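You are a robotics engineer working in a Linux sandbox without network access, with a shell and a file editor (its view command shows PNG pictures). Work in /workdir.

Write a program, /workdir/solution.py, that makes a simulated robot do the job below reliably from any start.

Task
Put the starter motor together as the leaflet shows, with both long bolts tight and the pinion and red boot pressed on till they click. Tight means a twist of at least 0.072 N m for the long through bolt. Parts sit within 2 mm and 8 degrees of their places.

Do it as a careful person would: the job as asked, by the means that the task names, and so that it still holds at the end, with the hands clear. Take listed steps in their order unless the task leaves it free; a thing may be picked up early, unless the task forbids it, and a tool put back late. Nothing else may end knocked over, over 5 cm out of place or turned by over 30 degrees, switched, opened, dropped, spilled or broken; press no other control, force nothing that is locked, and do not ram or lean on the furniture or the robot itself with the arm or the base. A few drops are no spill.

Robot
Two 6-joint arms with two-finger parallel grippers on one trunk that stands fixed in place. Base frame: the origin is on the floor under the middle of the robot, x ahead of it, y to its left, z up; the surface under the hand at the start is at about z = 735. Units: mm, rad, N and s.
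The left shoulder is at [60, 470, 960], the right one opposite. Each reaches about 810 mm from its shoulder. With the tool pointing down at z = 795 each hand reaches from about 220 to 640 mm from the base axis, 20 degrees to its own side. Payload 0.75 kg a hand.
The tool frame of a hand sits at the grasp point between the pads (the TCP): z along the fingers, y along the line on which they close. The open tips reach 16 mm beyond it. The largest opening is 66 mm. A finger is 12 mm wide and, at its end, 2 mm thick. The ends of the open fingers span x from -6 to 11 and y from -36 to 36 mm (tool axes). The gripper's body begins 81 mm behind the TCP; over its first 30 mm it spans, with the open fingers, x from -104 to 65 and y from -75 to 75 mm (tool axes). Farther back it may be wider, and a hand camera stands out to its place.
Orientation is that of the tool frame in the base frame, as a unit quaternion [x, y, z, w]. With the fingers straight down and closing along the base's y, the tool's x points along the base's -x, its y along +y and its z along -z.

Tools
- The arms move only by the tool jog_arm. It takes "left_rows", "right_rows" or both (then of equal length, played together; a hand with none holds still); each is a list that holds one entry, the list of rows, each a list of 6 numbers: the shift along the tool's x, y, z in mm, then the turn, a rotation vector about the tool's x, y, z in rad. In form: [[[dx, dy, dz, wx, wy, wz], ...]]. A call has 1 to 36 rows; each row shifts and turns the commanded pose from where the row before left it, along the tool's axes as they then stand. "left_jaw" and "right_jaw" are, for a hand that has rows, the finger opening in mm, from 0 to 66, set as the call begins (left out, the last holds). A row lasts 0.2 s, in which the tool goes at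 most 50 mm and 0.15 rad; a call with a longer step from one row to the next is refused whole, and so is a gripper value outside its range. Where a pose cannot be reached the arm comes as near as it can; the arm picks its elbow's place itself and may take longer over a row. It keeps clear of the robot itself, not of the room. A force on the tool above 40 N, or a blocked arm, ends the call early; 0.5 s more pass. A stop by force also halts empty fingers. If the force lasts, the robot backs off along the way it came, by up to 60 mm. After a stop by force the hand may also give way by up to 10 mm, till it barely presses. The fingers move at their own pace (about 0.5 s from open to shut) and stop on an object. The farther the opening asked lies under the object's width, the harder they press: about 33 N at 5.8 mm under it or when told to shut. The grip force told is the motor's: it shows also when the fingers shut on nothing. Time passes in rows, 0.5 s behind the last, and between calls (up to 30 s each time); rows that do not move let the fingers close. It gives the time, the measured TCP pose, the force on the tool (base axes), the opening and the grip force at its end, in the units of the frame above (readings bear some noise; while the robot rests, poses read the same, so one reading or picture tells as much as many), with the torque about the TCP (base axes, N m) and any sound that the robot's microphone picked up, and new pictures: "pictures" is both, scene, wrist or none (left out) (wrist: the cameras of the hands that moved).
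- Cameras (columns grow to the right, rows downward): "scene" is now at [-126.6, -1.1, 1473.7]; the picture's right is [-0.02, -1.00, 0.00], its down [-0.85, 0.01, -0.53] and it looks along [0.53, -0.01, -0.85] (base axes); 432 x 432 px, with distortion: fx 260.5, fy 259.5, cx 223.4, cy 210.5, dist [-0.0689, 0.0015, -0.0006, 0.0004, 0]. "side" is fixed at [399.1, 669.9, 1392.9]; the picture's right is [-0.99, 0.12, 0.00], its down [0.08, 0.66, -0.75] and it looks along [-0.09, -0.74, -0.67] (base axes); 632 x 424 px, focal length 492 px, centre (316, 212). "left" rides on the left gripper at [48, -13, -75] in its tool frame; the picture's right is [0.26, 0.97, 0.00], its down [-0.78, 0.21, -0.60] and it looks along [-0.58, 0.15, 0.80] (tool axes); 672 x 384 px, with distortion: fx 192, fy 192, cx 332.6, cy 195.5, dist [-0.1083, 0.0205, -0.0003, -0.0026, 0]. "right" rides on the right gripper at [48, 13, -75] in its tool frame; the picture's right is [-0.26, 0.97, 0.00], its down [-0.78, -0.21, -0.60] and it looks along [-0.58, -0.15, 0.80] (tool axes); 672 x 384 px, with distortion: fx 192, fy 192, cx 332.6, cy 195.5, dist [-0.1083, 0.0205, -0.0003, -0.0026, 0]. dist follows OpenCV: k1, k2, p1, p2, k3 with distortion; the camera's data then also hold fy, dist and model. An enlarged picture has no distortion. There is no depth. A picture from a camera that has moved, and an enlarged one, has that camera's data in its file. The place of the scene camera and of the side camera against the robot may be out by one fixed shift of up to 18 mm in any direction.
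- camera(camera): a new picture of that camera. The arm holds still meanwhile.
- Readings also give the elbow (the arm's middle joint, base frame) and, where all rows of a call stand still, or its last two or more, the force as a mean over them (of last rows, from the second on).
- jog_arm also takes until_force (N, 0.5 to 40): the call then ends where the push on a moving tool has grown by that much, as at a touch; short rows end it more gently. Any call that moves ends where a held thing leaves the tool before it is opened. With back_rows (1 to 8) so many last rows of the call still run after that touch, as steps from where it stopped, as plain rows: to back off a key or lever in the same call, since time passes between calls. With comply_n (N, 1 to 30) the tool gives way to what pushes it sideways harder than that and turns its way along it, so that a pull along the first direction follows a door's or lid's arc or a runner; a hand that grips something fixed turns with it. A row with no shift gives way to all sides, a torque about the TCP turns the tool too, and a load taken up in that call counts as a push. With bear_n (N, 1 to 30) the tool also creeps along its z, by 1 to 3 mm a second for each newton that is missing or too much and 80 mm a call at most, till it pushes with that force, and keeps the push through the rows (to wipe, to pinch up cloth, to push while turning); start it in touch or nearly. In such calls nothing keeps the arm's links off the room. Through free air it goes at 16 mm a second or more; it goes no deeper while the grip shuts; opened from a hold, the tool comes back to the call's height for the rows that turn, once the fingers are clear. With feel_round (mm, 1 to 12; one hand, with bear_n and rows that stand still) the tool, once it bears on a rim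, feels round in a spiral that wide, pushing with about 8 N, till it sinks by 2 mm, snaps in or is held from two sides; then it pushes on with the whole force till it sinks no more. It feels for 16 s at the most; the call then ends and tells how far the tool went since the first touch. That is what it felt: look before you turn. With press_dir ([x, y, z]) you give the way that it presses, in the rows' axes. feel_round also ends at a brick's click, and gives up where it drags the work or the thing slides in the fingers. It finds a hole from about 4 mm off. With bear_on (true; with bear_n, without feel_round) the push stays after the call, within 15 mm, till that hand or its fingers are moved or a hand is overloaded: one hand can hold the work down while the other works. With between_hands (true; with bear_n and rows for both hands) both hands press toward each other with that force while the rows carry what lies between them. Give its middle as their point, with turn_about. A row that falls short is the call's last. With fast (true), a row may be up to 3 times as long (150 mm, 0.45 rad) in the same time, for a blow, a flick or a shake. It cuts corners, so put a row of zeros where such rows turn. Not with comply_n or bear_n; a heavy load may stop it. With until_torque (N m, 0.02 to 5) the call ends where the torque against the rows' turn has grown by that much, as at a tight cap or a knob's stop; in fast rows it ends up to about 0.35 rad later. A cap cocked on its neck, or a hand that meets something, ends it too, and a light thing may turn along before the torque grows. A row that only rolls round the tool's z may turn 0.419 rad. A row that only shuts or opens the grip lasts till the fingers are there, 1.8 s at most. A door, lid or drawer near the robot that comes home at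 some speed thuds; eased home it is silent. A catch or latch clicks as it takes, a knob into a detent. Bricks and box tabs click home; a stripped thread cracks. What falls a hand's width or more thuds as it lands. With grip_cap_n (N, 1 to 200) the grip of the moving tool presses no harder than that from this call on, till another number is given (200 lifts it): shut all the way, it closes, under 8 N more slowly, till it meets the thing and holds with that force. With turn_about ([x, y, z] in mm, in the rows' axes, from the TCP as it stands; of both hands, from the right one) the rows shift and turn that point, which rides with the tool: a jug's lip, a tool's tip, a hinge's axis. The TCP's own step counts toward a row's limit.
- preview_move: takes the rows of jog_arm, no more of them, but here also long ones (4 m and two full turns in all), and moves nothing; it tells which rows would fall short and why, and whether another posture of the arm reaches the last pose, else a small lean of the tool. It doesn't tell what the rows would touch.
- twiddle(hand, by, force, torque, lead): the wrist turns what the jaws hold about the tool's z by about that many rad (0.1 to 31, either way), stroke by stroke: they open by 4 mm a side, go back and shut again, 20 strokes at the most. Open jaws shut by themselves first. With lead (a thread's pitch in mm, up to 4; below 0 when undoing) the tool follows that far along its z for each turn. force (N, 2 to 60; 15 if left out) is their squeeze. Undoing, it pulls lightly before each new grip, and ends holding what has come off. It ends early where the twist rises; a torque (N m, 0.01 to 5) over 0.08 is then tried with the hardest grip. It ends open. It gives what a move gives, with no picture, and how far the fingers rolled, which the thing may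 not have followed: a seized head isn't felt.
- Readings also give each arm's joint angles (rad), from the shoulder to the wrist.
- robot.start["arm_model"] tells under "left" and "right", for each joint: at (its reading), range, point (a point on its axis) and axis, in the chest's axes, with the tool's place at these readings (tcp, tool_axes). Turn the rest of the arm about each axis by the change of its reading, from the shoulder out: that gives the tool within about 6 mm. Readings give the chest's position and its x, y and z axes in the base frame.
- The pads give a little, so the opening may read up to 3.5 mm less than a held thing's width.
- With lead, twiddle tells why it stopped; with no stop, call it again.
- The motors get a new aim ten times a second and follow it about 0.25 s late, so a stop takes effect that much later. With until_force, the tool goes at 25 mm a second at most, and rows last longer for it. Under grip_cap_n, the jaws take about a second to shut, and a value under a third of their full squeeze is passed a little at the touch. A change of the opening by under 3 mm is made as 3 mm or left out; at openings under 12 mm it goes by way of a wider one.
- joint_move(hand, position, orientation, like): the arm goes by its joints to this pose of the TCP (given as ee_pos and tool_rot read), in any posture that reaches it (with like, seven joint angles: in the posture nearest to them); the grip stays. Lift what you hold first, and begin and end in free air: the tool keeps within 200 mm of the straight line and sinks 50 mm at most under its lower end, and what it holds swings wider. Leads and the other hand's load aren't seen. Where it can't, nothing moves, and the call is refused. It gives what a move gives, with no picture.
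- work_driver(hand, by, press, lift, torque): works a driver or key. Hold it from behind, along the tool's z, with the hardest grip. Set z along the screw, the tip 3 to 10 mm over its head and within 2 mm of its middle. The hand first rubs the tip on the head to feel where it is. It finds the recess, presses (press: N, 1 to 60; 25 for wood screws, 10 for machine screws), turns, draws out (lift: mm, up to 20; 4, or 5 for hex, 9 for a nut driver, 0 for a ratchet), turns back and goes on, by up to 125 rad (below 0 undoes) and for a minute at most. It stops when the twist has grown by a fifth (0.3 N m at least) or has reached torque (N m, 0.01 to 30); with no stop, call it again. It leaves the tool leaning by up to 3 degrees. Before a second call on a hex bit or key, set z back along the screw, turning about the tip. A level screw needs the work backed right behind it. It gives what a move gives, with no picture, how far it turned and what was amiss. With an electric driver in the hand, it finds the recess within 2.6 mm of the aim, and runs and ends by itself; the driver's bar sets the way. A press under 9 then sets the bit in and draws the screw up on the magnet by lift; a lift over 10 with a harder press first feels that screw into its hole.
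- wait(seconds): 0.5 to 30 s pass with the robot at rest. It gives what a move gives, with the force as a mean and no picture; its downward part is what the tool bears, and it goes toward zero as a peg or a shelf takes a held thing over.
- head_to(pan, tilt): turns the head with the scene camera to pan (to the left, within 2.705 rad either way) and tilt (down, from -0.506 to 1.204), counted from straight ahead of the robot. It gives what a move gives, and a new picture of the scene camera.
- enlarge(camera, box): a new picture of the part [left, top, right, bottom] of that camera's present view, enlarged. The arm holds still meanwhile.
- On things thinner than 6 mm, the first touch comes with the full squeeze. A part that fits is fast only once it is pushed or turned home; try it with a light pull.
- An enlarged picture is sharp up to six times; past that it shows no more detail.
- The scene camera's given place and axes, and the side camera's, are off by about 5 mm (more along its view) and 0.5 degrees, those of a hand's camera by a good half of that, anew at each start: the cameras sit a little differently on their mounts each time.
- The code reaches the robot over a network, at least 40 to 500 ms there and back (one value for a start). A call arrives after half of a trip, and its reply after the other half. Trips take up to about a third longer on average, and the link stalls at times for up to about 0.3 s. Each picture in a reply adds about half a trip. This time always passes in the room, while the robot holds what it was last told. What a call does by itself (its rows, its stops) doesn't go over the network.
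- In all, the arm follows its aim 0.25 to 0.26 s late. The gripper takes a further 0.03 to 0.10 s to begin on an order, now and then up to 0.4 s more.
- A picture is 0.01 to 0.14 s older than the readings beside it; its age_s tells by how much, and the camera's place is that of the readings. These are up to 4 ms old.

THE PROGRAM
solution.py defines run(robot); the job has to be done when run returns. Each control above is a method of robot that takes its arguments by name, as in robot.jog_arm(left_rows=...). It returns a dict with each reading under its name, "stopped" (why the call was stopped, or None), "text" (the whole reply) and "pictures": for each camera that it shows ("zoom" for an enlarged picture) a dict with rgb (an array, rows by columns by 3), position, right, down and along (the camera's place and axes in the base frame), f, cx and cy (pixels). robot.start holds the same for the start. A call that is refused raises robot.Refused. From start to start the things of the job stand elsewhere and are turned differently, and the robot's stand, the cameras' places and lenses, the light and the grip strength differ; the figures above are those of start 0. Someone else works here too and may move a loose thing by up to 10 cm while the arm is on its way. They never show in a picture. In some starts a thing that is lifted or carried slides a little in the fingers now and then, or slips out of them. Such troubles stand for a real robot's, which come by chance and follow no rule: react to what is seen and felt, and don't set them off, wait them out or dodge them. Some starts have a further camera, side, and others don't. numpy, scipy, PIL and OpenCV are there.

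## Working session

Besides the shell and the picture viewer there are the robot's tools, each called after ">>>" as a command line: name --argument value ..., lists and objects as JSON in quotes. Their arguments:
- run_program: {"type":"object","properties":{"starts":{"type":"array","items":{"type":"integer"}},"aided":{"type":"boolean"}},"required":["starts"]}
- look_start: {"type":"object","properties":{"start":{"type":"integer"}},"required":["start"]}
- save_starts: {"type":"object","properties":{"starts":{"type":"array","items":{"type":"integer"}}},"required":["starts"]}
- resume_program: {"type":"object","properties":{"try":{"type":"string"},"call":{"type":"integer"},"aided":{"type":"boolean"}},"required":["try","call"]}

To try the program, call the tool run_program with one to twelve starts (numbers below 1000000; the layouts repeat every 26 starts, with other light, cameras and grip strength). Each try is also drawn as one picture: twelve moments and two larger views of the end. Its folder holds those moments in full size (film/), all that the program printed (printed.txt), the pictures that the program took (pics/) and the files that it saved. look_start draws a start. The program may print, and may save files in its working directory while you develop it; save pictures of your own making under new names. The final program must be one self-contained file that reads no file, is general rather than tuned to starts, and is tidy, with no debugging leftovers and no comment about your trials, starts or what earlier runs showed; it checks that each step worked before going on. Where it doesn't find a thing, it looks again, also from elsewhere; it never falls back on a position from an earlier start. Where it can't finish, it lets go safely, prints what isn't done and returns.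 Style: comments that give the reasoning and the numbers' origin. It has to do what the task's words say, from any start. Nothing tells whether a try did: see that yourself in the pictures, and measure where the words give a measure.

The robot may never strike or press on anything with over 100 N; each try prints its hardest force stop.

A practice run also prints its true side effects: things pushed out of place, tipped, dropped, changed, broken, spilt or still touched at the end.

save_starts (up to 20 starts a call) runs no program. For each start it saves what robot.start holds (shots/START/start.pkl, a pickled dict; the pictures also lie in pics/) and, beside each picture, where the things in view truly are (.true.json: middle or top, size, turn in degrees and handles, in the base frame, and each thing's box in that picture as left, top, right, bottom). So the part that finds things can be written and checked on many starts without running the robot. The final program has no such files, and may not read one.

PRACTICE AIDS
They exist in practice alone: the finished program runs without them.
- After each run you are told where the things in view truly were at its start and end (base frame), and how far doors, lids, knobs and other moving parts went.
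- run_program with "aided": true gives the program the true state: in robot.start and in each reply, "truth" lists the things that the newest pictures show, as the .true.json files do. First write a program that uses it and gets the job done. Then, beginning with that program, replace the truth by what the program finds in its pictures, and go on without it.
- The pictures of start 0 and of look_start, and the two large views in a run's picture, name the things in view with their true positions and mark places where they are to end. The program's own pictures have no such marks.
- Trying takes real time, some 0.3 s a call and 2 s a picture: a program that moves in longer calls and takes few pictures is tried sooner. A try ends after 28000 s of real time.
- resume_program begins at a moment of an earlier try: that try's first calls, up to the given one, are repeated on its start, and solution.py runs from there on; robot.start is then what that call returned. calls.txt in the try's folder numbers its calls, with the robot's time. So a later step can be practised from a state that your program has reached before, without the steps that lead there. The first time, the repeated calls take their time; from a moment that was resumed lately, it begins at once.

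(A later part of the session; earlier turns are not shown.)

```bash
cd /workdir && wc -l src/*.py && cat dev/build.sh && cat src/e_arm.py
```

```text
    84 src/a_geom.py
   187 src/b_shapes.py
   210 src/c_view.py
    39 src/d_hand.py
   319 src/e_arm.py
   149 src/f_parts.py
   149 src/g_room.py
    77 src/h_calibrate.py
   211 src/i_find.py
   176 src/j_plan.py
   260 src/k_steps.py
   134 src/l_hands.py
   279 src/m_fit.py
   314 src/n_job.py
    14 src/z_run.py
  2602 total
#!/bin/bash
# build.sh [test file]  : solution.py = src parts (+ dev helpers + test)
cd /workdir
if [ -z "$1" ]; then cat src/[a-z]_*.py > solution.py; else cat src/[a-y]_*.py dev/helpers.py "$1" > solution.py; fi
python3 -m py_compile solution.py && rm -rf __pycache__


# ---------------------------------------------------------------------------
# One arm: its kinematics, their errors, and moves that allow for joint friction
# ---------------------------------------------------------------------------

MOVING_JOINTS = [0, 1, 3, 4, 5, 6]  # the model's third joint is rigid
WAIST, SHOULDER, ELBOW, FOREARM, PITCH, ROLL = range(6)
UPPER_ARM, LOWER_ARM, HAND_LENGTH = 306.0, 300.0, 200.0  # from the arm model
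STRETCH = 597.0  # shoulder to wrist: the elbow is then still bent by 20 degrees
LEAST_RISE = 10 * DEG  # of the upper arm: the shoulder's range ends at 8.7 degrees
# How far the true arm may differ from the read one: offset, sag and play of the six joints (rad;
# the makers speak of 2 to 6 degrees), a shift of the whole arm (mm), and the hand's seat (mm, rad).
ERROR_SPREAD = np.r_[0.02, 0.015, 0.015, 0.04, 0.03, 0.06, [0.01] * 6, [0.004] * 6, [15] * 3, [1] * 3, [0.005] * 3]
STIFFNESS = np.array([143, 220, 340, 62, 148, 8]) * 1e3  # of the joints, N mm per rad; from pressing on the bench


class Trouble(Exception):
    """A step did not go as it should."""


class Lost(Trouble):
    """The motor is not where it was last seen."""


class Missing(Trouble):
    """A part is nowhere on the bench."""


class Stopped(Trouble):
    """The robot ended a move early."""


class Arm:
    """Joint angles q are always as the motors read them. The true hand lies
    where `true_pose` puts it, once `errors` has been calibrated."""

    def __init__(self, robot, side):
        self.robot, self.side = robot, side
        model = robot.start["arm_model"][side]
        chest = pose(robot.start["chest position"], np.array(robot.start["chest axes"]).T)
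        self.rest = np.array(model["at"])[MOVING_JOINTS]
        self.limits = np.array(model["range"])[MOVING_JOINTS]
        self.points = apply(chest, np.array(model["point"])[MOVING_JOINTS])
        self.axes = unit(np.array(model["axis"])[MOVING_JOINTS] @ chest[:3, :3].T)
        self.home = chest @ pose(model["tcp"], Rotation.from_matrix(np.array(model["tool_axes"]).T).as_matrix())
        self.errors = np.zeros(len(ERROR_SPREAD))
        self.drift = np.zeros(6)  # what `dead_band` has learned of this arm
        self.hold, self.clicks = None, 0
        self.take(robot.start)
        self.aim, self.aim_known = self.read, False
        self.lens = robot.start["pictures"][side]
        self.mount = self.told_mount = inv(self.read) @ camera_pose(self.lens)

    # -- kinematics

    def forward(self, q, jacobian=False):
        R, t, axes, points = np.eye(3), np.zeros(3), [], []
        for axis, point, turn in zip(self.axes, self.points, q - self.rest):
            axes.append(R @ axis)
            points.append(R @ point + t)
            step = rot(axis * turn)
            t, R = t + R @ (point - step @ point), R @ step
        T = pose(t, R) @ self.home
        if not jacobian:
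            return T
        axes, arms = np.array(axes).T, (T[:3, 3] - np.array(points)).T
        return T, np.vstack([axes[[1, 2, 0]] * arms[[2, 0, 1]] - axes[[2, 0, 1]] * arms[[1, 2, 0]], axes])

    def inverse(self, T, q):
        """The angles near q at which the model gives T; None if it is out of reach."""
        scale = np.array([1, 1, 1, HAND_LENGTH, HAND_LENGTH, HAND_LENGTH])
        q = np.array(q, float)
        for _ in range(40):
            now, J = self.forward(q, True)
            miss, J = gap(now, T) * scale, J * scale[:, None]
            if np.abs(miss).max() < 0.01:
                return q
            step = np.linalg.solve(J.T @ J + np.eye(6), J.T @ miss)
            q += step * min(1, 0.3 / np.abs(step).max())
        return None

    def offsets(self, q, errors):
        """True minus read joint angles: a fixed part, and sag and play under the hand's weight."""
        T, J = self.forward(q, True)
        x, y = -0.5 * HAND_LENGTH * T[:2, 2]
        lever = J[2] + J[3] * y - J[4] * x
        return errors[:6] + errors[6:12] * lever / 400 + errors[12:18] * np.tanh(lever / 15)

    def true_pose(self, q, errors=None):
        e = self.errors if errors is None else errors
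        return pose(e[18:21]) @ self.forward(q + self.offsets(q, e)) @ pose(e[21:24], rot(e[24:27]))

    def solve(self, T, near=None):
        """The read angles that bring the true hand to T: next to `near`, or else with the elbow up."""
        e = self.errors
        T = pose(-e[18:21]) @ T @ inv(pose(e[21:24], rot(e[24:27])))
        if near is None:
            was, new = (wrist_of(P) - self.points[SHOULDER] for P in (self.home, T))
            swing = wrap(math.atan2(new[1], new[0]) - math.atan2(was[1], was[0]))
            near = np.array([self.rest[WAIST] + swing * self.axes[WAIST, 2], 0.6, 1.4, 0, 1.0, 0])
            near[ROLL] = heading(inv(self.forward(near)) @ T) * (self.axes[ROLL] @ self.home[:3, 2])
        true = self.inverse(T, near + self.offsets(near, e))
        q = None if true is None else true - self.offsets(true - self.offsets(near, e), e)
        if q is None or (q < self.limits[:, 0]).any() or (q > self.limits[:, 1]).any():
            raise Trouble(f"the {self.side} arm cannot reach")
        return q

    @property
    def shoulder(self):
        return self.points[SHOULDER] + self.errors[18:21]

    def strain(self, T):
        """For an array of tool poses: about 0 if easy, more near the arm's limits, inf beyond them."""
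        fingers_way, reach = T[..., :3, 2], wrist_of(T) - self.shoulder
        d = np.linalg.norm(reach, axis=-1)
        rise, slope = (np.arcsin(reach[..., 2] / d) + way * np.arccos(np.clip((d * d + a * a - b * b) / (2 * d * a), -1, 1))
                       for way, a, b in ((1, UPPER_ARM, LOWER_ARM), (-1, LOWER_ARM, UPPER_ARM)))
        forearm = unit(reach * [1, 1, 0]) * np.cos(slope)[..., None] + Z * np.sin(slope)[..., None]
        hinge = unit(np.cross(forearm, fingers_way))
        pitch, roll, twist = (np.arccos(np.clip((a * b).sum(-1), -1, 1)) for a, b in (
            (forearm, fingers_way), (hinge, T[..., :3, 1]), (hinge, unit(np.cross(Z, reach)))))
        # The straighter the elbow, the less exactly the hand comes to rest.
        cost = (np.maximum(d - 520, 0) / 25) ** 2 + (np.maximum(np.abs(pitch - 1.1) - 0.5, 0) / 0.15) ** 2
        # The wrist locks up when straight, and the hand meets the forearm when bent far.
        able = (d < STRETCH) & (d > 260) & (rise > LEAST_RISE) & (pitch > 0.3) & (pitch < 1.8) & (roll < 2.75) & (twist < 1.5)
        return np.where(able, cost + (roll / 2) ** 4 + twist ** 2, np.inf)

    def within_reach(self, T):
        """T, drawn toward the shoulder as far as it has to be."""
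        reach = wrist_of(T) - self.shoulder
        excess = np.linalg.norm(reach[:2]) - math.sqrt(max(STRETCH ** 2 - reach[2] ** 2, 0))
        return pose(-unit(reach * [1, 1, 0]) * max(excess, 0)) @ T

    # -- readings and pictures

    def take(self, reply):
        def get(name):
            return np.array(reply[f"{self.side}_{name}"], float)

        self.reply = reply
        self.clicks += any(sound in str(reply.get("heard")) for sound in ("snap", "click"))
        self.read = pose(get("ee_pos"), Rotation.from_quat(get("tool_rot")).as_matrix())
        # Angles and orientation are good to 0.7 mrad, the position to 0.05 mm: weigh them so.
        angles = get("joint angles")[MOVING_JOINTS]
        T, J = self.forward(angles, True)
        weight = np.repeat([7e-4 / 0.05, 1], 3) ** 2
        self.q = angles + np.linalg.solve(J.T * weight @ J + np.eye(6), J.T * weight @ gap(T, self.read))
        self.force, self.width, self.squeeze = get("contact_force"), float(get("grip_width")), float(get("grip_force"))
        return reply

    @property
    def tool(self):
        return self.true_pose(self.q)

    @property
    def rolled(self):
        """How far the wrist is rolled about the tool's z."""
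        return self.q[ROLL] * np.sign(self.axes[ROLL] @ self.home[:3, 2])

    def view_of(self, picture):
        q = self.inverse(camera_pose(picture) @ inv(self.told_mount), self.q)
        self.q = self.q if q is None else q
        view = View(picture, self.tool @ self.mount)
        view.q, view.tool, view.near = self.q, self.tool, [(fingers(self.width), self.tool)]
        return view

    def look(self, points):
        """A picture, enlarged to just hold these points."""
        frame = zoom_frame(View(self.lens, self.tool @ self.mount), points)
        return self.view_of(self.robot.enlarge(camera=self.side, box=frame)["pictures"]["zoom"])

    # -- moves

    def play(self, commands, jaw=None, **options):
        """Command these joint angles, one row each."""
        if jaw is not None:
            options[f"{self.side}_jaw"] = float(np.clip(jaw, 0, 66))
        rows = []
        for q in commands:
            start = self.aim
            whole = gap(start, self.forward(q))
            parts = max(1, math.ceil(np.linalg.norm(whole[:3]) / 49), math.ceil(np.linalg.norm(whole[3:]) / 0.148))
            for k in range(parts):
                step = inv(self.aim) @ nudge(start, whole * (k + 1) / parts)
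                # The robot reads rows to 0.1 mm and 0.1 mrad; its aim is the sum of what it read.
                shift, turn = step[:3, 3].round(1), rotvec(step[:3, :3]).round(4)
                self.aim = self.aim @ pose(shift, rot(turn))
                rows.append([*shift.tolist(), *turn.tolist()])
        self.send(rows, **options)

    def send(self, rows, **options):
        for first in range(0, len(rows), 36):
            try:
                self.take(self.robot.jog_arm(**{f"{self.side}_rows": [rows[first:first + 36]]}, **options))
            except self.robot.Refused as refusal:
                self.lose_aim()
                raise Trouble(f"a move was refused: {refusal}")
            if self.reply["stopped"] or "out of reach" in self.reply["text"]:
                self.lose_aim()
                raise Stopped(f"the {self.side} arm stopped: {self.reply['stopped'] or 'out of reach'}")

    def lose_aim(self):
        """The robot has set the aim itself, to about where the hand is."""
        self.aim, self.aim_known = self.read, False

    def find_aim(self):
        """Only joint_move sets the aim outright: send it to where the hand already is."""
        if not self.aim_known:
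            aim = self.forward(self.q + self.dead_band(self.q)[0])
            place, turn = aim[:3, 3].round(1), Rotation.from_matrix(aim[:3, :3]).as_quat().round(4)
            try:
                self.take(self.robot.joint_move(hand=self.side, position=place.tolist(), orientation=turn.tolist()))
            except self.robot.Refused:
                return
            self.aim, self.aim_known = pose(place, Rotation.from_quat(turn).as_matrix()), True

    def dead_band(self, q):
        """A joint stays put while its command lies within `friction` of its angle plus `sag`.
        The figures (mrad) come from moving each joint to and fro at several reaches."""
        T, J = self.forward(q, True)
        reach = np.linalg.norm((T[:3, 3] - 150 * T[:3, 2] - self.points[SHOULDER])[:2])
        sag = np.array([0, 2.9 - 0.059 * reach, -4.7, 0, -1.3, 0]) + [0, 0, 0, 0.03, 0.035, 0] * J[2]
        friction = np.array([2.3, 7 + 0.0272 * reach, 6, 2.1, 4, 2.4])
        return sag / 1000 + self.drift, friction / 1000

    def follow(self, angles, free=True, **options):
        """Take the joints through these angles, each command leading its joint by the
        friction. The last row takes the lead off again, or the joints would creep on."""
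        self.find_aim()
        start, last, way, commands = self.q, self.q, np.zeros(6), []
        for q in angles:
            moves = np.abs(q - last) > 6e-4
            way, last = np.where(moves, np.sign(q - last), way), np.where(moves, q, last)
            sag, friction = self.dead_band(q)
            commands.append(q + sag + way * friction)
        self.play(commands + commands[-1:] * 2 + [angles[-1] + sag], **options)
        if free:
            slid = np.abs(self.q - start) > 0.012
            self.drift = np.clip(self.drift + 0.15 * slid * np.clip(angles[-1] - self.q, -0.005, 0.005), -0.01, 0.01)

    def line(self, T, start=None, pace=12.0):
        """Joint angles along the straight way to T."""
        q = self.q if start is None else start
        begin = self.true_pose(q)
        whole, angles = gap(begin, T), []
        for share in eased(max(np.linalg.norm(whole[:3]) / pace, np.linalg.norm(whole[3:]) / 0.08)):
            q = self.solve(nudge(begin, whole * share), q)
            angles.append(q)
        return angles

    def sweep(self, start, end):
        """Joint angles along the even turn of all joints from start to end."""
        way = np.linalg.norm(self.forward(end)[:3, 3] - self.forward(start)[:3, 3])
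        return [start + (end - start) * share for share in eased(max(way / 32, np.abs(end - start).max() / 0.1))]

    def go(self, T, pace=12.0, **options):
        self.follow(self.line(T, pace=pace), **options)

    def bear(self, push, rows=3):
        """Press straight down from where the hand is. Each joint's command is set off by what
        the push will bend it, so the hand stays put; friction takes up some 7 N of the push."""
        self.find_aim()
        lever = self.forward(self.q, True)[1][2]
        self.play([self.q + self.dead_band(self.q)[0] - lever * push / STIFFNESS] * rows)

    def roll(self, angle, pace=0.41, **options):
        """Turn the hand about its own axis, all else at rest."""
        count = max(math.ceil(abs(angle) / pace), 1)
        step = round(angle / count, 4)
        self.aim = self.aim @ spin(step * count)
        self.send([[0, 0, 0, 0, 0, step]] * count, **options)

    def set_jaw(self, opening, rows=3, **options):
        self.send([[0] * 6] * rows, **{f"{self.side}_jaw": opening}, **options)

    def settle(self, T, point, across, along, tries):
        """Bring a point of the hand to where it lies for the tool pose T. Each call lands
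        about 0.45 mm off at random, so it may take a few; the demands ease off as they go."""
        steady = np.zeros(3)
        for count, ease in enumerate(np.linspace(1, 1.6, tries)):
            miss = apply(T, point) - apply(self.tool, point)
            turned = np.abs(gap(self.tool, T)[3:]).max()
            if math.hypot(*miss[:2]) < across * ease and abs(miss[2]) < along * ease and turned < DEG * ease:
                return
            # What stays of the miss from call to call is made up for.
            steady = np.clip(steady + 0.25 * miss * (count > 0), -1.2, 1.2)
            self.go(pose(steady) @ T)


def wrist_of(T):
    return T[..., :3, 3] - HAND_LENGTH * T[..., :3, 2]


def eased(steps):
    """Shares of a way of so many full steps, starting and ending gently."""
    if steps < 0.6:
        return np.ones(1)
    n = math.ceil(steps) + 2
    speed = np.minimum(np.minimum(np.arange(n) + 1, n - np.arange(n) - 0.4), 2.5)
    return np.cumsum(speed) / speed.sum()


def zoom_frame(view, points):
    """The box in the camera's whole field that holds the points, in the field's own shape."""
    pixels = view.project(points)
    size = np.array([view.width, view.height])
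    low, high = np.clip(pixels.min(0), 0, size), np.clip(pixels.max(0), 0, size)
    half = size * np.clip(((high - low) / size).max(), 1 / 6, 1) / 2
    middle = np.clip((low + high) / 2, half, size - half)
    return [int(round(v)) for v in (*(middle - half), *(middle + half))]


CUBE_DIRECTIONS = unit([d for d in itertools.product((-1, 0, 1), repeat=3) if any(d)])


def ball(centre, radius):
    """Points that stand for a ball, to frame a picture with."""
    return np.asarray(centre) + radius * CUBE_DIRECTIONS
```

```bash
cd /workdir && cat src/n_job.py
```

```text
# ---------------------------------------------------------------------------
# Turning the bolts with the fingers
# ---------------------------------------------------------------------------

EAR_TOP = 75.0  # the height of the cover's ears, on which the bolts' heads come down
BOLT_SEAT = EAR_TOP - 69.8  # the height of a bolt's foot then
HEAD_ROOM = 16  # the opening with which the fingers pass round a head, clear of the cover's boss
LEAD = 0.8 / (2 * math.pi)  # of an M5 thread, mm per rad
WOUND_BACK = -2.8  # rad; the wrist rolls by 3.05 either way


class Stroke(NamedTuple):
    off_axis: float  # how far from the wrist's axis the head is held
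    height: float  # of the fingertips over the ear
    angle: float
    pace: float  # rad a row
    push: float  # N; without it the motor turns along with the bolt


# The fingertips end 1.5 mm behind the wrist's axis. A head that is held near that axis can be spun a
# long way; one that may slip is held farther in, and turned by less than the cross in it repeats.
SPIN = Stroke(1.2, 1.3, -2 * WOUND_BACK, 0.3, 14)
NUDGE = Stroke(2.5, 0.6, 1.05, 0.05, 20)
WRING = Stroke(3, 0.6, 0.72, 0.01, 26)
# The wrist's torque reading is too coarse for a bolt this small, so the twist is told from the turn:
# fingers that squeeze with 33 N slip at about 0.09 N m, and a seated bolt gains 0.076 N m a rad.
# While they slip slowly, it creeps on by some 5 degrees a stroke.
TIGHT, SLIP_PER_N, TWIST_PER_RAD = 0.072, 0.09 / 33, 0.076


def cross_angle(view, T):
    """How the cross in the head of a bolt at T is turned, within a quarter turn."""
    grey = view.rgb.astype(np.float32).mean(2)

    def brightness(x, y, z):
        pixels = view.project(apply(T, np.stack(np.broadcast_arrays(x, y, z), -1))).astype(np.float32)
        return cv2.remap(grey, pixels[..., 0], pixels[..., 1], cv2.INTER_CUBIC)

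    # The floor of the recess is as bright as the head's flat rim. Its walls are darker, but for glints.
    around = np.arange(36)[None] * 10 * DEG
    rim = np.median(brightness(3.25 * np.cos(around), 3.25 * np.sin(around), BOLT.height))
    floor = np.minimum(brightness(*np.meshgrid(*[np.arange(-18, 19) / 10] * 2), BOLT.height - 2.2), rim)
    x, y = np.meshgrid(*[np.arange(-14, 15) / 10] * 2)

    def likeness(angle):
        across, along = np.sort(np.abs([x * math.cos(angle) + y * math.sin(angle), y * math.cos(angle) - x * math.sin(angle)]), 0)
        star = np.float32(1 / (1 + np.exp((across + 0.25 * along - 0.68) / 0.08)))
        return np.nan_to_num(cv2.matchTemplate(floor, star, cv2.TM_CCOEFF_NORMED, mask=np.float32(np.hypot(x, y) <= 1.4))).max()

    return max(np.arange(90) * DEG, key=likeness)


class Seat:
    """A hand's place over a bolt: the tool's axes, and where the hand has come to know the ear."""

    def __init__(self, bolt, arm, axes, ear):
        self.bolt, self.arm, self.axes, self.ear, self.squeeze = bolt, arm, axes, ear, 0


class Bolter(Fitter):
    def ear(self, bolt):
        return self.bracket.T @ pose((*bolt.in_motor[:2, 3], EAR_TOP))

    def sight_ear(self, bolt, views, level=None):
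        """Where a bolt's ear is, from the motor's top alone. One view tells
        its height poorly, so that is then given as `level`."""
        top, ear = [p for p in self.fitted if p.kind in (COVER, BOLT)], self.ear(bolt)
        solids = [Placed(solid, inv(ear) @ p.T) for p in top for solid in p.kind.solids]
        ear[2, 3] = level or ear[2, 3]
        fit = fit_edges(solids, ear, views, [2, 2, 0.1 if level else 2, 0.01, 0.01, 0.02], self.room.bodies(top, ear[:3, 3]), 8)
        self.place_motor(fit.T @ inv(self.ear(bolt)) @ self.bracket.T)
        note("ear", BOLT, views[-1], z=bolt.in_motor[2, 3], top=fit.share, change=gap(ear, fit.T))
        return fit.T[:3, 3]

    def track(self, seat):
        """Each grip drags the motor by a millimetre or two."""
        view = self.sight_motor(seat.arm, self.ear(seat.bolt)[:3, 3])
        seat.ear[:2] = self.sight_ear(seat.bolt, [view], seat.ear[2])[:2]

    def reach_over(self, bolt):
        """Bring the arm that stands upright most easily over a bolt, and wind its wrist back;
        on the way it sees the ear from three sides."""
        place = self.ear(bolt)[:3, 3]
        spots = [(arm, tilt, hand_axes(math.atan2(*(place - arm.shoulder)[1::-1]), tilt * DEG))
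                 for arm in self.arms for tilt in range(0, 10, 2)]
        arm, _, axes = min(spots, key=lambda s: min(s[0].strain(pose(place, s[2]) @ up(-TIP)), 1e3) + 10 * s[1])
        self.use(arm)
        self.room.travel(arm, arm.within_reach(up(36) @ pose(place, axes) @ up(-TIP)), jaw=HEAD_ROOM)
        self.sight_motor(arm, place)
        arm.go(arm.within_reach(up(15) @ pose(self.ear(bolt)[:3, 3], axes) @ up(-TIP)))
        views = []
        for angle in (1.4, -0.7, WOUND_BACK):
            arm.roll(angle - arm.rolled)
            views.append(arm.look(ball(self.ear(bolt)[:3, 3], 36)))
        seat = Seat(bolt, arm, axes, self.sight_ear(bolt, views))
        self.track(seat)
        return seat

    def take_head(self, seat, stroke):
        arm = seat.arm
        for _ in range(6):
            T = pose(seat.ear, seat.axes)
            T = T @ spin(heading(inv(T) @ arm.tool)) @ pose((-stroke.off_axis, 0, -TIP - stroke.height))
            arm.settle(T, Z * TIP, across=0.6, along=0.45, tries=12)
            arm.set_jaw(0, rows=1, grip_cap_n=200)
            note("nip", BOLT, miss=apply(inv(T), apply(arm.tool, Z * TIP)) - Z * TIP, width=arm.width, h=seat.ear[2])
            # The head reads 7.3 to 8.2 mm: a wider grip is on the ear, a narrower one on the head's bevel.
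            seat.ear[2] += 0.5 * (arm.width > 9.5) - 0.3 * (arm.width < 7.2)
            if 7 < arm.width <= 9.5:
                seat.squeeze = arm.squeeze
                return
            arm.set_jaw(HEAD_ROOM, rows=1)
            arm.go(up(2) @ T)
            self.track(seat)
        raise Trouble("the fingers miss the bolt's head")

    def turn(self, seat, stroke):
        """One stroke with a fresh grip. Returns how far the fingers turned before they left the head."""
        arm, bolt = seat.arm, seat.bolt
        self.take_head(seat, stroke)
        arm.bear(stroke.push, 2)
        start = arm.rolled
        with contextlib.suppress(Stopped):
            arm.roll(stroke.angle, stroke.pace)
        rolled = arm.rolled - start
        bolt.in_motor[2, 3] = max(bolt.in_motor[2, 3] - rolled * LEAD, BOLT_SEAT)
        note("stroke", BOLT, twist=stroke.pace, ended=arm.reply["stopped"], turned=rolled, F=arm.force, width=arm.width, y=bolt.in_motor[1, 3])
        arm.bear(0, 2)
        arm.set_jaw(HEAD_ROOM, rows=1)
        # Short strokes go on from where the last one ended, so that they drag the motor round, not away.
        if arm.rolled + max(stroke.angle, NUDGE.angle) > -WOUND_BACK:
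            if stroke.off_axis > SPIN.off_axis:
                arm.go(up(7) @ arm.tool)
            arm.roll(WOUND_BACK - arm.rolled)
        self.track(seat)
        return rolled

    def run_down(self, seat):
        """Spin a bolt down to a tenth of a millimetre above its seat, going by the thread's lead."""
        for _ in range(14):
            left = (seat.bolt.in_motor[2, 3] - BOLT_SEAT - 0.1) / LEAD
            if left < NUDGE.angle:
                return
            self.turn(seat, SPIN._replace(angle=left / math.ceil(left / SPIN.angle)))
        raise Trouble("a bolt cannot be spun")

    def draw_on(self, bolt):
        seat = self.reach_over(bolt)
        self.run_down(seat)
        self.room.lift_clear(seat.arm)

    def head_angle(self, seat):
        """How a bolt is turned in the motor, within a quarter turn."""
        T = pose(seat.bolt.T[:3, 3]) @ spin(heading(self.bracket.T))
        view = seat.arm.look(ball(apply(T, Z * BOLT.height), 8))
        head = match(BOLT.solids, [T], view, 1.5, [1, 1, 0.3, 0.002, 0.002, 0.002], self.surroundings(seat.bolt), start=4)
        angle = cross_angle(view, head.T)
        note("head", BOLT, view, head, angle=angle / DEG, change=gap(T, head.T))
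        return angle

    def make_tight(self, bolt):
        """Turn a bolt till the fingers slip on it, and wring it on from there to a quarter over the
        mark. It has to resist three strokes in a row, since one misread angle can feign two."""
        seat = self.reach_over(bolt)
        self.run_down(seat)
        angle = self.head_angle(seat)
        for _ in range(30):
            stroke = WRING if bolt.crept else NUDGE
            rolled, before, angle = self.turn(seat, stroke), angle, self.head_angle(seat)
            turned = wrap(before - angle - NUDGE.angle / 2, 90 * DEG) + NUDGE.angle / 2
            if rolled > stroke.angle / 2:
                bolt.crept = [] if turned > 0.7 * rolled else bolt.crept + [turned]
            twist = 0.9 * SLIP_PER_N * seat.squeeze + TWIST_PER_RAD * sum(bolt.crept[1:])
            note("turned", BOLT, by=turned / DEG, twist=twist)
            if len(bolt.crept) >= 3 and twist >= 1.25 * TIGHT:
                return self.room.lift_clear(seat.arm)
        raise Trouble("a bolt does not get tight")


# ---------------------------------------------------------------------------
# The whole job
# ---------------------------------------------------------------------------

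PATIENCE = 900  # s after which no further attempt at one step is begun
EASY_STRETCH = 570  # mm from shoulder to wrist; beyond it an upright hand comes to rest 2 mm off in height


class Job(Bolter):
    @property
    def clock(self):
        return max(arm.reply["clock"] for arm in self.arms)

    def stretch(self, T):
        """How far an arm has to stretch to turn the farther bolt of a motor at T."""
        wrists = apply(T, [(0, y, EAR_TOP + HAND_LENGTH - TIP) for y in (-EAR, EAR)])
        return max(min(np.linalg.norm(wrist - arm.shoulder) for arm in self.arms) for wrist in wrists)

    def set_bracket(self):
        """A bracket that stands too far off for that is set up to 40 mm nearer."""
        bracket = self.bracket
        if bracket.in_motor is not None and self.stretch(bracket.T) < EASY_STRETCH:
            return
        bracket.in_motor = None
        self.locate(bracket)
        if self.home is None:
            self.home, cloud = upright(bracket.T), self.room.cloud([bracket])[:, :2]
            spots = [pose(rot(Z * a * DEG) @ X * d) @ self.home for a in range(120, 241, 15) for d in (10, 20, 30, 40)]
            # Hands work within some 85 mm of the motor's axis.
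            spot = min(spots, key=lambda T: self.stretch(T) + max(85 - np.linalg.norm(cloud - T[:2, 3], axis=1).min(), 0))
            plan = Planner(self.room, self.arms, bracket).move(bracket.T, [spot])
            if plan:
                note("plan", BRACKET, cost=plan.cost, arm=plan.arm.side, lean=plan.grasp.lean)
                self.pick(bracket, plan)
                self.put_down(spot)
                self.locate(bracket)
        bracket.T, bracket.in_motor = upright(bracket.T), np.eye(4)

    def fit_part(self, step, part):
        for _ in range(4):
            if not self.hold and self.on_motor(part.T):
                if self.inspect(step, part):
                    return
                if part.kind is RING and part.T is not None:
                    self.centre_ring(step, part)
                    continue
            try:
                if not self.hold:
                    self.fetch(part)
            except Missing:
                # It may be in the motor after all: the next attempt looks there first.
                part.T = self.course(step, 0) if part.T is None else part.T
                raise
            self.insert(step)
            self.let_go()
        raise Trouble(f"the {step.kind.name} does not sit in its place")

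    def recover(self, trouble, put_back):
        """After a mishap: take the hands up out of the parts, and see what is still held."""
        hold = self.hold
        if hold:
            hold.arm.set_jaw(0)
            if not hold.grasp.holds(hold.arm.width):
                hold.part.T = hold.T if hold.part is not self.bracket and self.on_motor(hold.T) else None
                hold.arm.hold = None
        for arm in self.arms:
            if arm.tool[2, 3] < BOARD_Z + 150:
                if not arm.hold:
                    arm.set_jaw(min(arm.width + 8, 66), grip_cap_n=200)
                self.room.lift_clear(arm)
        if isinstance(trouble, Lost):
            self.find_motor()
        # Only a grasp that was chosen for a seat in the motor is of further use.
        if self.hold and (put_back or hold.part is self.bracket or not self.on_motor(hold.target)):
            T = hold.source
            if hold.part is not self.bracket and self.on_motor(T):
                T = pose(Planner(self.room, self.arms, hold.part).free_spots(T[:3, 3])[0]) @ spin(heading(T))
            try:
                self.put_down(T)
            except Trouble:
                self.let_go()

    def persist(self, action, *arguments):
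        """Do it, and after a mishap do it again; at every second one, what is held is put back and taken anew."""
        last, began = None, self.clock
        for attempt in range(7):
            if self.clock > began + PATIENCE:
                break
            try:
                if last:
                    self.recover(last, attempt % 2 == 0)
                return action(*arguments)
            except Trouble as trouble:
                print(f"Setback: {trouble}.")
                note("trouble", None, why=str(trouble))
                last = trouble
        raise last

    def tighten(self):
        """The first bolt is only run down at first, so that the cover is drawn on evenly.
        Since one bolt may ease the other, the second is tried again at the end."""
        first, second = (p for p in self.fitted if p.kind is BOLT)
        # The bolts have lined the cover up.
        for part in (self.guide(STEPS[9]), first, second):
            x, y, z = part.in_motor[:3, 3]
            part.in_motor = pose((0, round(y / EAR) * EAR, z))
        self.persist(self.draw_on, first)
        for bolt in (second, first, second):
            self.persist(self.make_tight, bolt)

    def carry_out(self, step):
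        loose = [p for p in self.room.parts if p.kind is step.kind and p.in_motor is None]
        part, clicks = min(loose, key=lambda p: np.inf if p.T is None else -p.centre[1]), self.clicks
        self.persist(self.fit_part, step, part)
        if step.kind in PRESS_POINTS:
            self.persist(self.press_home, step, part, clicks)

    def tasks(self):
        """The job in the leaflet's order: (what is done, how)."""
        yield "finding the parts", self.get_ready
        yield "setting the end bracket", functools.partial(self.persist, self.set_bracket)
        for step in STEPS:
            if step.kind is PINION:
                yield "tightening the bolts", self.tighten
            yield f"fitting the {step.kind.name}", functools.partial(self.carry_out, step)

    def stand_back(self):
        """Put down what is still held, and take both hands away."""
        for action in (lambda: self.recover(None, True), lambda: self.use(None)):
            try:
                action()
            except Trouble as trouble:
                print(f"The hands may not be clear: {trouble}.")
```

```bash
cd /workdir && cat src/j_plan.py src/l_hands.py
```

```text
# ---------------------------------------------------------------------------
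# Choosing a grasp that suits both where a part lies and where it has to go
# ---------------------------------------------------------------------------

LEANS = 0, 6, 12, 18, 24, 30, 36, 42, 45, 48, 51, 54, 57, 66, 78, 90, 102, 114, 123, 129, 135, 141
RELEASE = 5.0  # by how much the fingers open to let go
EXTRA_MOVE = 12  # what it costs to put a part down and take it again


class Grasp(NamedTuple):
    T: np.ndarray  # the tool in the part's frame
    point: np.ndarray  # between the fingertips, in the part's frame
    width: float
    lean: float  # of the fingers from the part's axis, in degrees
    slack: float = 5.0  # the room that each open finger has

    @property
    def opening(self):
        return min(self.width + 2 * self.slack, 66)

    def holds(self, width):
        """Whether this opening is what the fingers read on the part: the pads give by up to 3.5 mm."""
        return max(self.width - 5, 0.8) < width < self.width + 2

    def cant(self, degrees):
        """Tips the part's far side up, about the place where it is held."""
        return pose(self.point, rot(unit(np.cross(Z, self.point)) * degrees * DEG)) @ pose(-self.point)

    def makeshifts(self):
        """For a tight corner: less open, and a little shallower or to one side."""
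        return [self._replace(T=self.T @ pose(shift), slack=2.5)
                for shift in ((0, 0, 0), (0, 0, -1.5), (-3, 0, -0.5), (3, 0, -0.5))]


class Plan(NamedTuple):
    cost: float
    arm: Arm
    grasp: Grasp
    target: np.ndarray  # the part's pose where it is put down


@functools.lru_cache(maxsize=None)
def grasps(kind, grips=None):
    """The fingers lean only about the line on which they close, so that their faces stay flat on the part."""
    found = []
    for point, width, direction in grips or kind.grips:
        turns = np.arange(0, 360, 15) * DEG if direction in (None, ENDS) else direction + np.array([0, math.pi])
        for lean in (90,) if direction is ENDS else LEANS:
            for side, turn in itertools.product((-1, 1) if lean else (1,), turns):
                axes = hand_axes(0, 0, side * 90 * DEG) if direction is ENDS else hand_axes(0, side * lean * DEG)
                axes = rot(Z * (turn - 90 * DEG)) @ axes
                # A leaning fingertip has one corner low: it goes that much higher, and a little past the middle.
                tip = point + Z * math.sin(2 * min(lean, 90) * DEG) + axes[:, 2] * [1, 1, 0] * min(3.0, 0.12 * width)
                T = pose(tip, axes) @ pose((-TIP_MIDDLE, 0, -TIP))
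                if min(hull.distance(apply(inv(T), kind.cloud)).min() for hull in PALM) > 5:
                    found.append(Grasp(T, np.array(point, float), width, lean))
    return found


def look_alikes(kind, T):
    """The poses that count as T."""
    count = kind.fold if kind.fold in (1, 2) else 24
    return [T @ spin(2 * math.pi * k / count) for k in range(count)]


def nearest_alike(kind, T, wanted):
    """Of the poses that count as T, the one that is turned most nearly as `wanted`."""
    turn = heading(inv(T) @ wanted)
    return T @ spin(turn - wrap(turn, 2 * math.pi / kind.fold) if kind.fold in (1, 2) else turn)


def approach(T):
    """The way nearest to straight up on which a part stays between the fingers of a tool at T."""
    return unit(Z - T[:3, 1] * T[2, 1])


def leeway(room, T, opening, cloud):
    """The room that the hand has on its way down to T, beyond the least it needs: the
    fingertips are placed to about 1 mm, and the palm swings a good deal more."""
    least = FAR
    for height in (0, 14, 35):
        P = pose(approach(T) * height) @ T
        least = min(least, room.clearance(P, fingers(opening), cloud) - 0.8, room.clearance(P, PALM, cloud) - 5)
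        if least < 0:
            break
    return least


class Planner:
    """Plans for one part, while all else stays where it is."""

    def __init__(self, room, arms, part):
        self.room, self.arms, self.part, self.kind = room, arms, part, part.kind
        self.cloud, self.known = room.cloud([part]), {}

    def leeway(self, T, opening):
        key = (T.round(1) + 0).tobytes(), opening
            self.known[key] = leeway(self.room, T, opening, self.cloud)

    def move(self, source, targets, rise=0.0, most_lean=180, cant=0):
        """The easiest way to take the part from source to one of the targets, coming
        down from `rise` above it; None if no one grasp will do."""
        choices = [g for g in grasps(self.kind) if g.lean <= most_lean]
        picks = source @ np.array([g.T for g in choices])
        places = np.array(targets)[:, None] @ np.array([g.cant(cant) @ g.T for g in choices])
        # The more a hand leans, the less of the part its fingers cover.
        tilts = [np.arccos(np.clip(-T[..., 2, 2], -1, 1)) for T in (picks, places)]
        leaning = sum(np.where(tilt < MOST_TILT, (tilt / (28 * DEG)) ** 2, np.inf) for tilt in tilts)
        costs = np.array([arm.strain(picks) + arm.strain(up(30) @ picks) + 1.5 * arm.strain(places)
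                          + 0.5 * arm.strain(up(rise) @ places) + leaning for arm in self.arms])
        if self.kind is BOLT:
            # Fingers that close toward the motor's axis keep it from swinging that way, and the camera sees its foot.
            costs += 5 * (places[..., :3, 0] * unit((places[..., :3, 3] - self.room.bracket.centre) * [1, 1, 0])).sum(-1) ** 2
        # A way of taking hold that has gone wrong is tried again only for want of another.
        for arm, axes in self.part.mishaps:
            costs[self.arms.index(arm)] += 5 * (np.einsum("gij,ij->g", picks[:, :3, :3], axes) > 2.8)
        best = None
        for index in np.argsort(costs, axis=None):
            a, t, g = np.unravel_index(index, costs.shape)
            cost, grasp = costs[a, t, g], choices[g]
            if not np.isfinite(cost) or (best and cost > best.cost):
                break
            if -6 < self.leeway(picks[g], grasp.opening) < 0:
                cost, grasp = cost + 6, max(grasp.makeshifts(), key=lambda m: min(self.leeway(source @ m.T, m.opening), 1))
            spare = [self.leeway(source @ grasp.T, grasp.opening)]
            if spare[0] >= 0:
                spare.append(self.leeway(targets[t] @ grasp.cant(cant) @ grasp.T, min(grasp.width + RELEASE, 66)))
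                cost += sum(max(0, 3 - s) / 2 for s in spare)
                if spare[1] >= 0 and (best is None or cost < best.cost):
                    best = Plan(cost, self.arms[a], grasp, targets[t])
        return best

    def free_spots(self, near):
        """Places on the board, the best first: with room for a leaning hand, in easy reach, and near this place."""
        grid = apply(self.room.board, [(x, y, 0) for x in range(-100, 121, 20) for y in range(-260, 261, 20)])
        cloud = self.cloud[::7]
        space = np.array([(np.linalg.norm((cloud - p)[:, :2], axis=1) - 0.6 * (cloud[:, 2] - BOARD_Z)).min() for p in grid])
        reach = np.min([np.linalg.norm((grid - arm.shoulder)[:, :2], axis=1) for arm in self.arms], axis=0)
        # The motor will grow tall, and hands will work all round it.
        space = np.minimum(space, np.linalg.norm((grid - self.room.bracket.centre)[:, :2], axis=1) - 90)
        space = np.min([space, *(wall.distance(grid) - 30 for wall in self.room.walls)], axis=0)
        cost = np.maximum(50 + self.kind.radius - space, 0) / 8 + np.maximum(reach - 480, 0) / 30 + np.maximum(340 - reach, 0) / 8
        return grid[np.argsort(cost + np.linalg.norm(grid - near, axis=1) / 100)]

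    def set_down(self, source, spot, turns):
        kind = self.kind
        return self.move(source, [pose(spot - Z * apply(R, kind.outline - kind.middle)[:, 2].min()) @ R @ pose(-kind.middle)
                                  for R in turns])

    def detour(self, near, *wish):
        """A first move to a free spot near a place, from which the part can be taken to its
        seat, or failing that be stood up. wish: the arguments of `move` from the targets on."""
        kind, best, spots = self.kind, None, []
        lying = [[R @ spin(k * 90 * DEG) for k in range(4)] for R in rest_poses(kind)[::3] if abs(R[2, 2]) < 0.5]
        # A long thing is not stood on its end.
        standing = [look_alikes(kind, R) for R in standing_poses(kind)[::2] if kind.height < 2.5 * kind.radius]
        for spot in self.free_spots(near):
            if any(np.linalg.norm(spot - other) < 70 for other in spots):
                continue
            spots.append(spot)
            for turns in standing + lying:
                first = self.set_down(self.part.T, spot, turns)
                if not first or (best and first.cost > best.cost):
                    continue
                second, further = self.move(first.target, *wish), 0
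                if not second and standing and first.target[2, 2] < 0.5:
                    second, further = self.set_down(first.target, spot, standing[0]), 2 * EXTRA_MOVE
                if second and (not best or first.cost + second.cost + further < best.cost):
                    best = first._replace(cost=first.cost + second.cost + further)
            if (best and best.cost < 12 * len(spots)) or len(spots) == 6:
                break
        return best


# ---------------------------------------------------------------------------
# Taking parts up and putting them down
# ---------------------------------------------------------------------------

CARRY_MARGIN = 20  # mm round a carried part, which may slide in the fingers on the way
SQUEEZE = {SHIM: 10, BOOT: 5}  # N, for the thin and the soft; all else gets what the gripper has


class Hold:
    """A part in a hand."""

    def __init__(self, plan, part):
        self.arm, self.grasp, self.target, self.part, self.source = plan.arm, plan.grasp, plan.target, part, part.T
        self.in_tool, self.cant = inv(self.arm.tool) @ part.T, np.eye(4)
        self.felt = np.zeros(3)  # how far it has been felt to lie from where it is seen, in the tool's axes
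        # The fingers have drawn it to their middle.
        self.in_tool[1, 3] -= apply(self.in_tool, self.grasp.point)[1]

    @property
    def T(self):
        return self.arm.tool @ self.in_tool

    @property
    def hull(self):
        kind = self.part.kind
        ends = [(kind.radius * math.cos(a), kind.radius * math.sin(a), z)
                for a in np.arange(12) * 30 * DEG for z in (0, kind.height)]
        return Hull(apply(self.in_tool, ends), False)

    @property
    def uncanted(self):
        return self.T @ inv(self.cant)

    def tool_for(self, T):
        return T @ self.cant @ inv(self.in_tool)

    def lies_lower(self, by):
        """A touch has shown that. One camera errs mostly in depth, so it lies that much farther along the line of sight."""
        sight = self.in_tool[:3, 3] - self.arm.mount[:3, 3]
        step = sight * min(by, 2.5) / max(-self.arm.tool[2, :3] @ sight, 0.6 * np.linalg.norm(sight))
        self.felt, self.in_tool = self.felt + step, pose(step) @ self.in_tool


def standoff(T, part):
    """The shift that takes the fingertips of a tool at T back from a part, and clear of its top."""
    tips = apply(T, (TIP_MIDDLE, 0, TIP))
    return approach(T) * (np.clip(apply(part.T, part.kind.outline)[:, 2].max() - tips[2], 0, 25) + 9)


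class Handler(Scout):
    def pick(self, part, plan):
        arm, grasp, kind = plan.arm, plan.grasp, part.kind
        self.use(arm)
        T = part.T @ grasp.T
        back = standoff(T, part)
        self.room.travel(arm, pose(back) @ T, margin=12, jaw=grasp.opening)
        # A last look, from almost where the hand will grip, takes out the arm's own errors.
        view = arm.look(self.frame(part, part.T, 6))
        fit = match(kind.solids, [part.T], view, 5, [3, 3, 3, 0.01, 0.01, 0.05], self.surroundings(part), start=5.5)
        note("pregrasp", kind, view, fit)
        if fit.share < SEEN:
            self.miss(part)
            raise Trouble(f"the {kind.name} is not where it was")
        part.T = fit.T if kind.fold else nearest_alike(kind, fit.T, part.T)
        T, point = part.T @ grasp.T, apply(inv(grasp.T), grasp.point)
        arm.go(pose(back / 2) @ T)
        arm.go(T)
        arm.settle(T, point, across=0.8, along=0.5, tries=8)
        note("grasp", kind, miss=apply(arm.tool, point) - apply(T, point))
        arm.set_jaw(0, rows=1, grip_cap_n=SQUEEZE.get(kind, 200))
        arm.set_jaw(0)
        note("shut", kind, width=arm.width)
        if not grasp.holds(arm.width):
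            part.mishaps.append((arm, T[:3, :3]))
            raise Trouble(f"the fingers shut to {arm.width:.1f} mm on the {kind.name}")
        arm.hold, part.T = Hold(plan, part), None
        if kind is BOLT and fit.T[2, 2] > 0.9:
            # It comes out of a hole along its own axis.
            arm.go(arm.within_reach(pose(fit.T[:3, 2] * 64) @ arm.tool))
        self.room.lift_clear(arm)
        self.check_hold()

    def check_hold(self):
        """See how the part sits in the fingers; it may have slid since the last look."""
        hold = self.hold
        arm, kind = hold.arm, hold.part.kind
        if not hold.grasp.holds(arm.width):
            raise Trouble(f"the {kind.name} has left the fingers")
        # Between flat fingers it can shift along them and swing about the closing line, but little else.
        axes = np.kron(np.eye(2), arm.tool[:3, :3])
        spread = axes @ np.diag(np.square([2, 0.5, 2, 0.02, 0.05, 0.03])) @ axes.T
        # The rubber boot flattens between them, to 0.5 mm more than they read.
        flattened = (1 - (arm.width + 0.5) / hold.grasp.width) * (kind is BOOT)
        shape = pose(axes=np.eye(3) - flattened * np.outer(hold.in_tool[1, :3], hold.in_tool[1, :3]))
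        solids = [Placed(solid, shape @ pose(-hold.grasp.point)) for solid in kind.solids]
        T = arm.tool @ pose(-hold.felt) @ hold.in_tool @ pose(hold.grasp.point)
        others = self.room.bodies([hold.part], T[:3, 3])
        view = arm.look(self.frame(hold.part, hold.T, 4))
        fit = match(solids, [T], view, 2.5, spread, others, start=5.5)
        if fit.share < SEEN + 0.04:
            view = arm.look(self.frame(hold.part, hold.T, 12))
            swings = [nudge(T, np.r_[0, 0, 0, axes[:3, 1] * a * DEG]) for a in range(-36, 37, 6)]
            swung = match(solids, swings, view, 11, 4 * spread, others, 4)
            fit = swung if swung.share > max(SEEN, fit.share + 0.05) else fit
        fit = fit._replace(T=fit.T @ pose(-hold.grasp.point))
        note("hold", kind, view, fit, change=gap(hold.in_tool, pose(hold.felt) @ inv(view.tool) @ fit.T))
        if fit.share < SEEN - 0.08:
            raise Trouble(f"the {kind.name} is not seen in the fingers")
        hold.in_tool = pose(hold.felt) @ inv(view.tool) @ fit.T

    def let_go(self):
        """Take the push off, open a little and leave upward."""
        hold, arm = self.hold, self.hold.arm
        arm.follow([arm.q], free=False)
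        hold.part.T, arm.hold = hold.T, None
        arm.set_jaw(min(hold.grasp.width + RELEASE, 66), grip_cap_n=200)
        arm.go(pose(standoff(arm.tool, hold.part)) @ arm.tool)
        arm.go(arm.within_reach(up(12) @ arm.tool))
        # Wide open, the fingers hide least from the camera.
        for opening in (66, 50, 36):
            if opening > arm.width and self.room.clearance(arm.tool, fingers(opening), self.room.cloud()) > 4:
                return arm.set_jaw(opening)

    def put_down(self, T):
        hold, hold.cant = self.hold, np.eye(4)
        self.room.travel(hold.arm, hold.tool_for(up(20) @ T), CARRY_MARGIN)
        # Even if it is not seen, it is better set down than let fall.
        with contextlib.suppress(Trouble):
            self.check_hold()
        for height in (6, 1, -3):
            hold.arm.go(hold.tool_for(up(height) @ T), free=height > 3)
        self.let_go()
```

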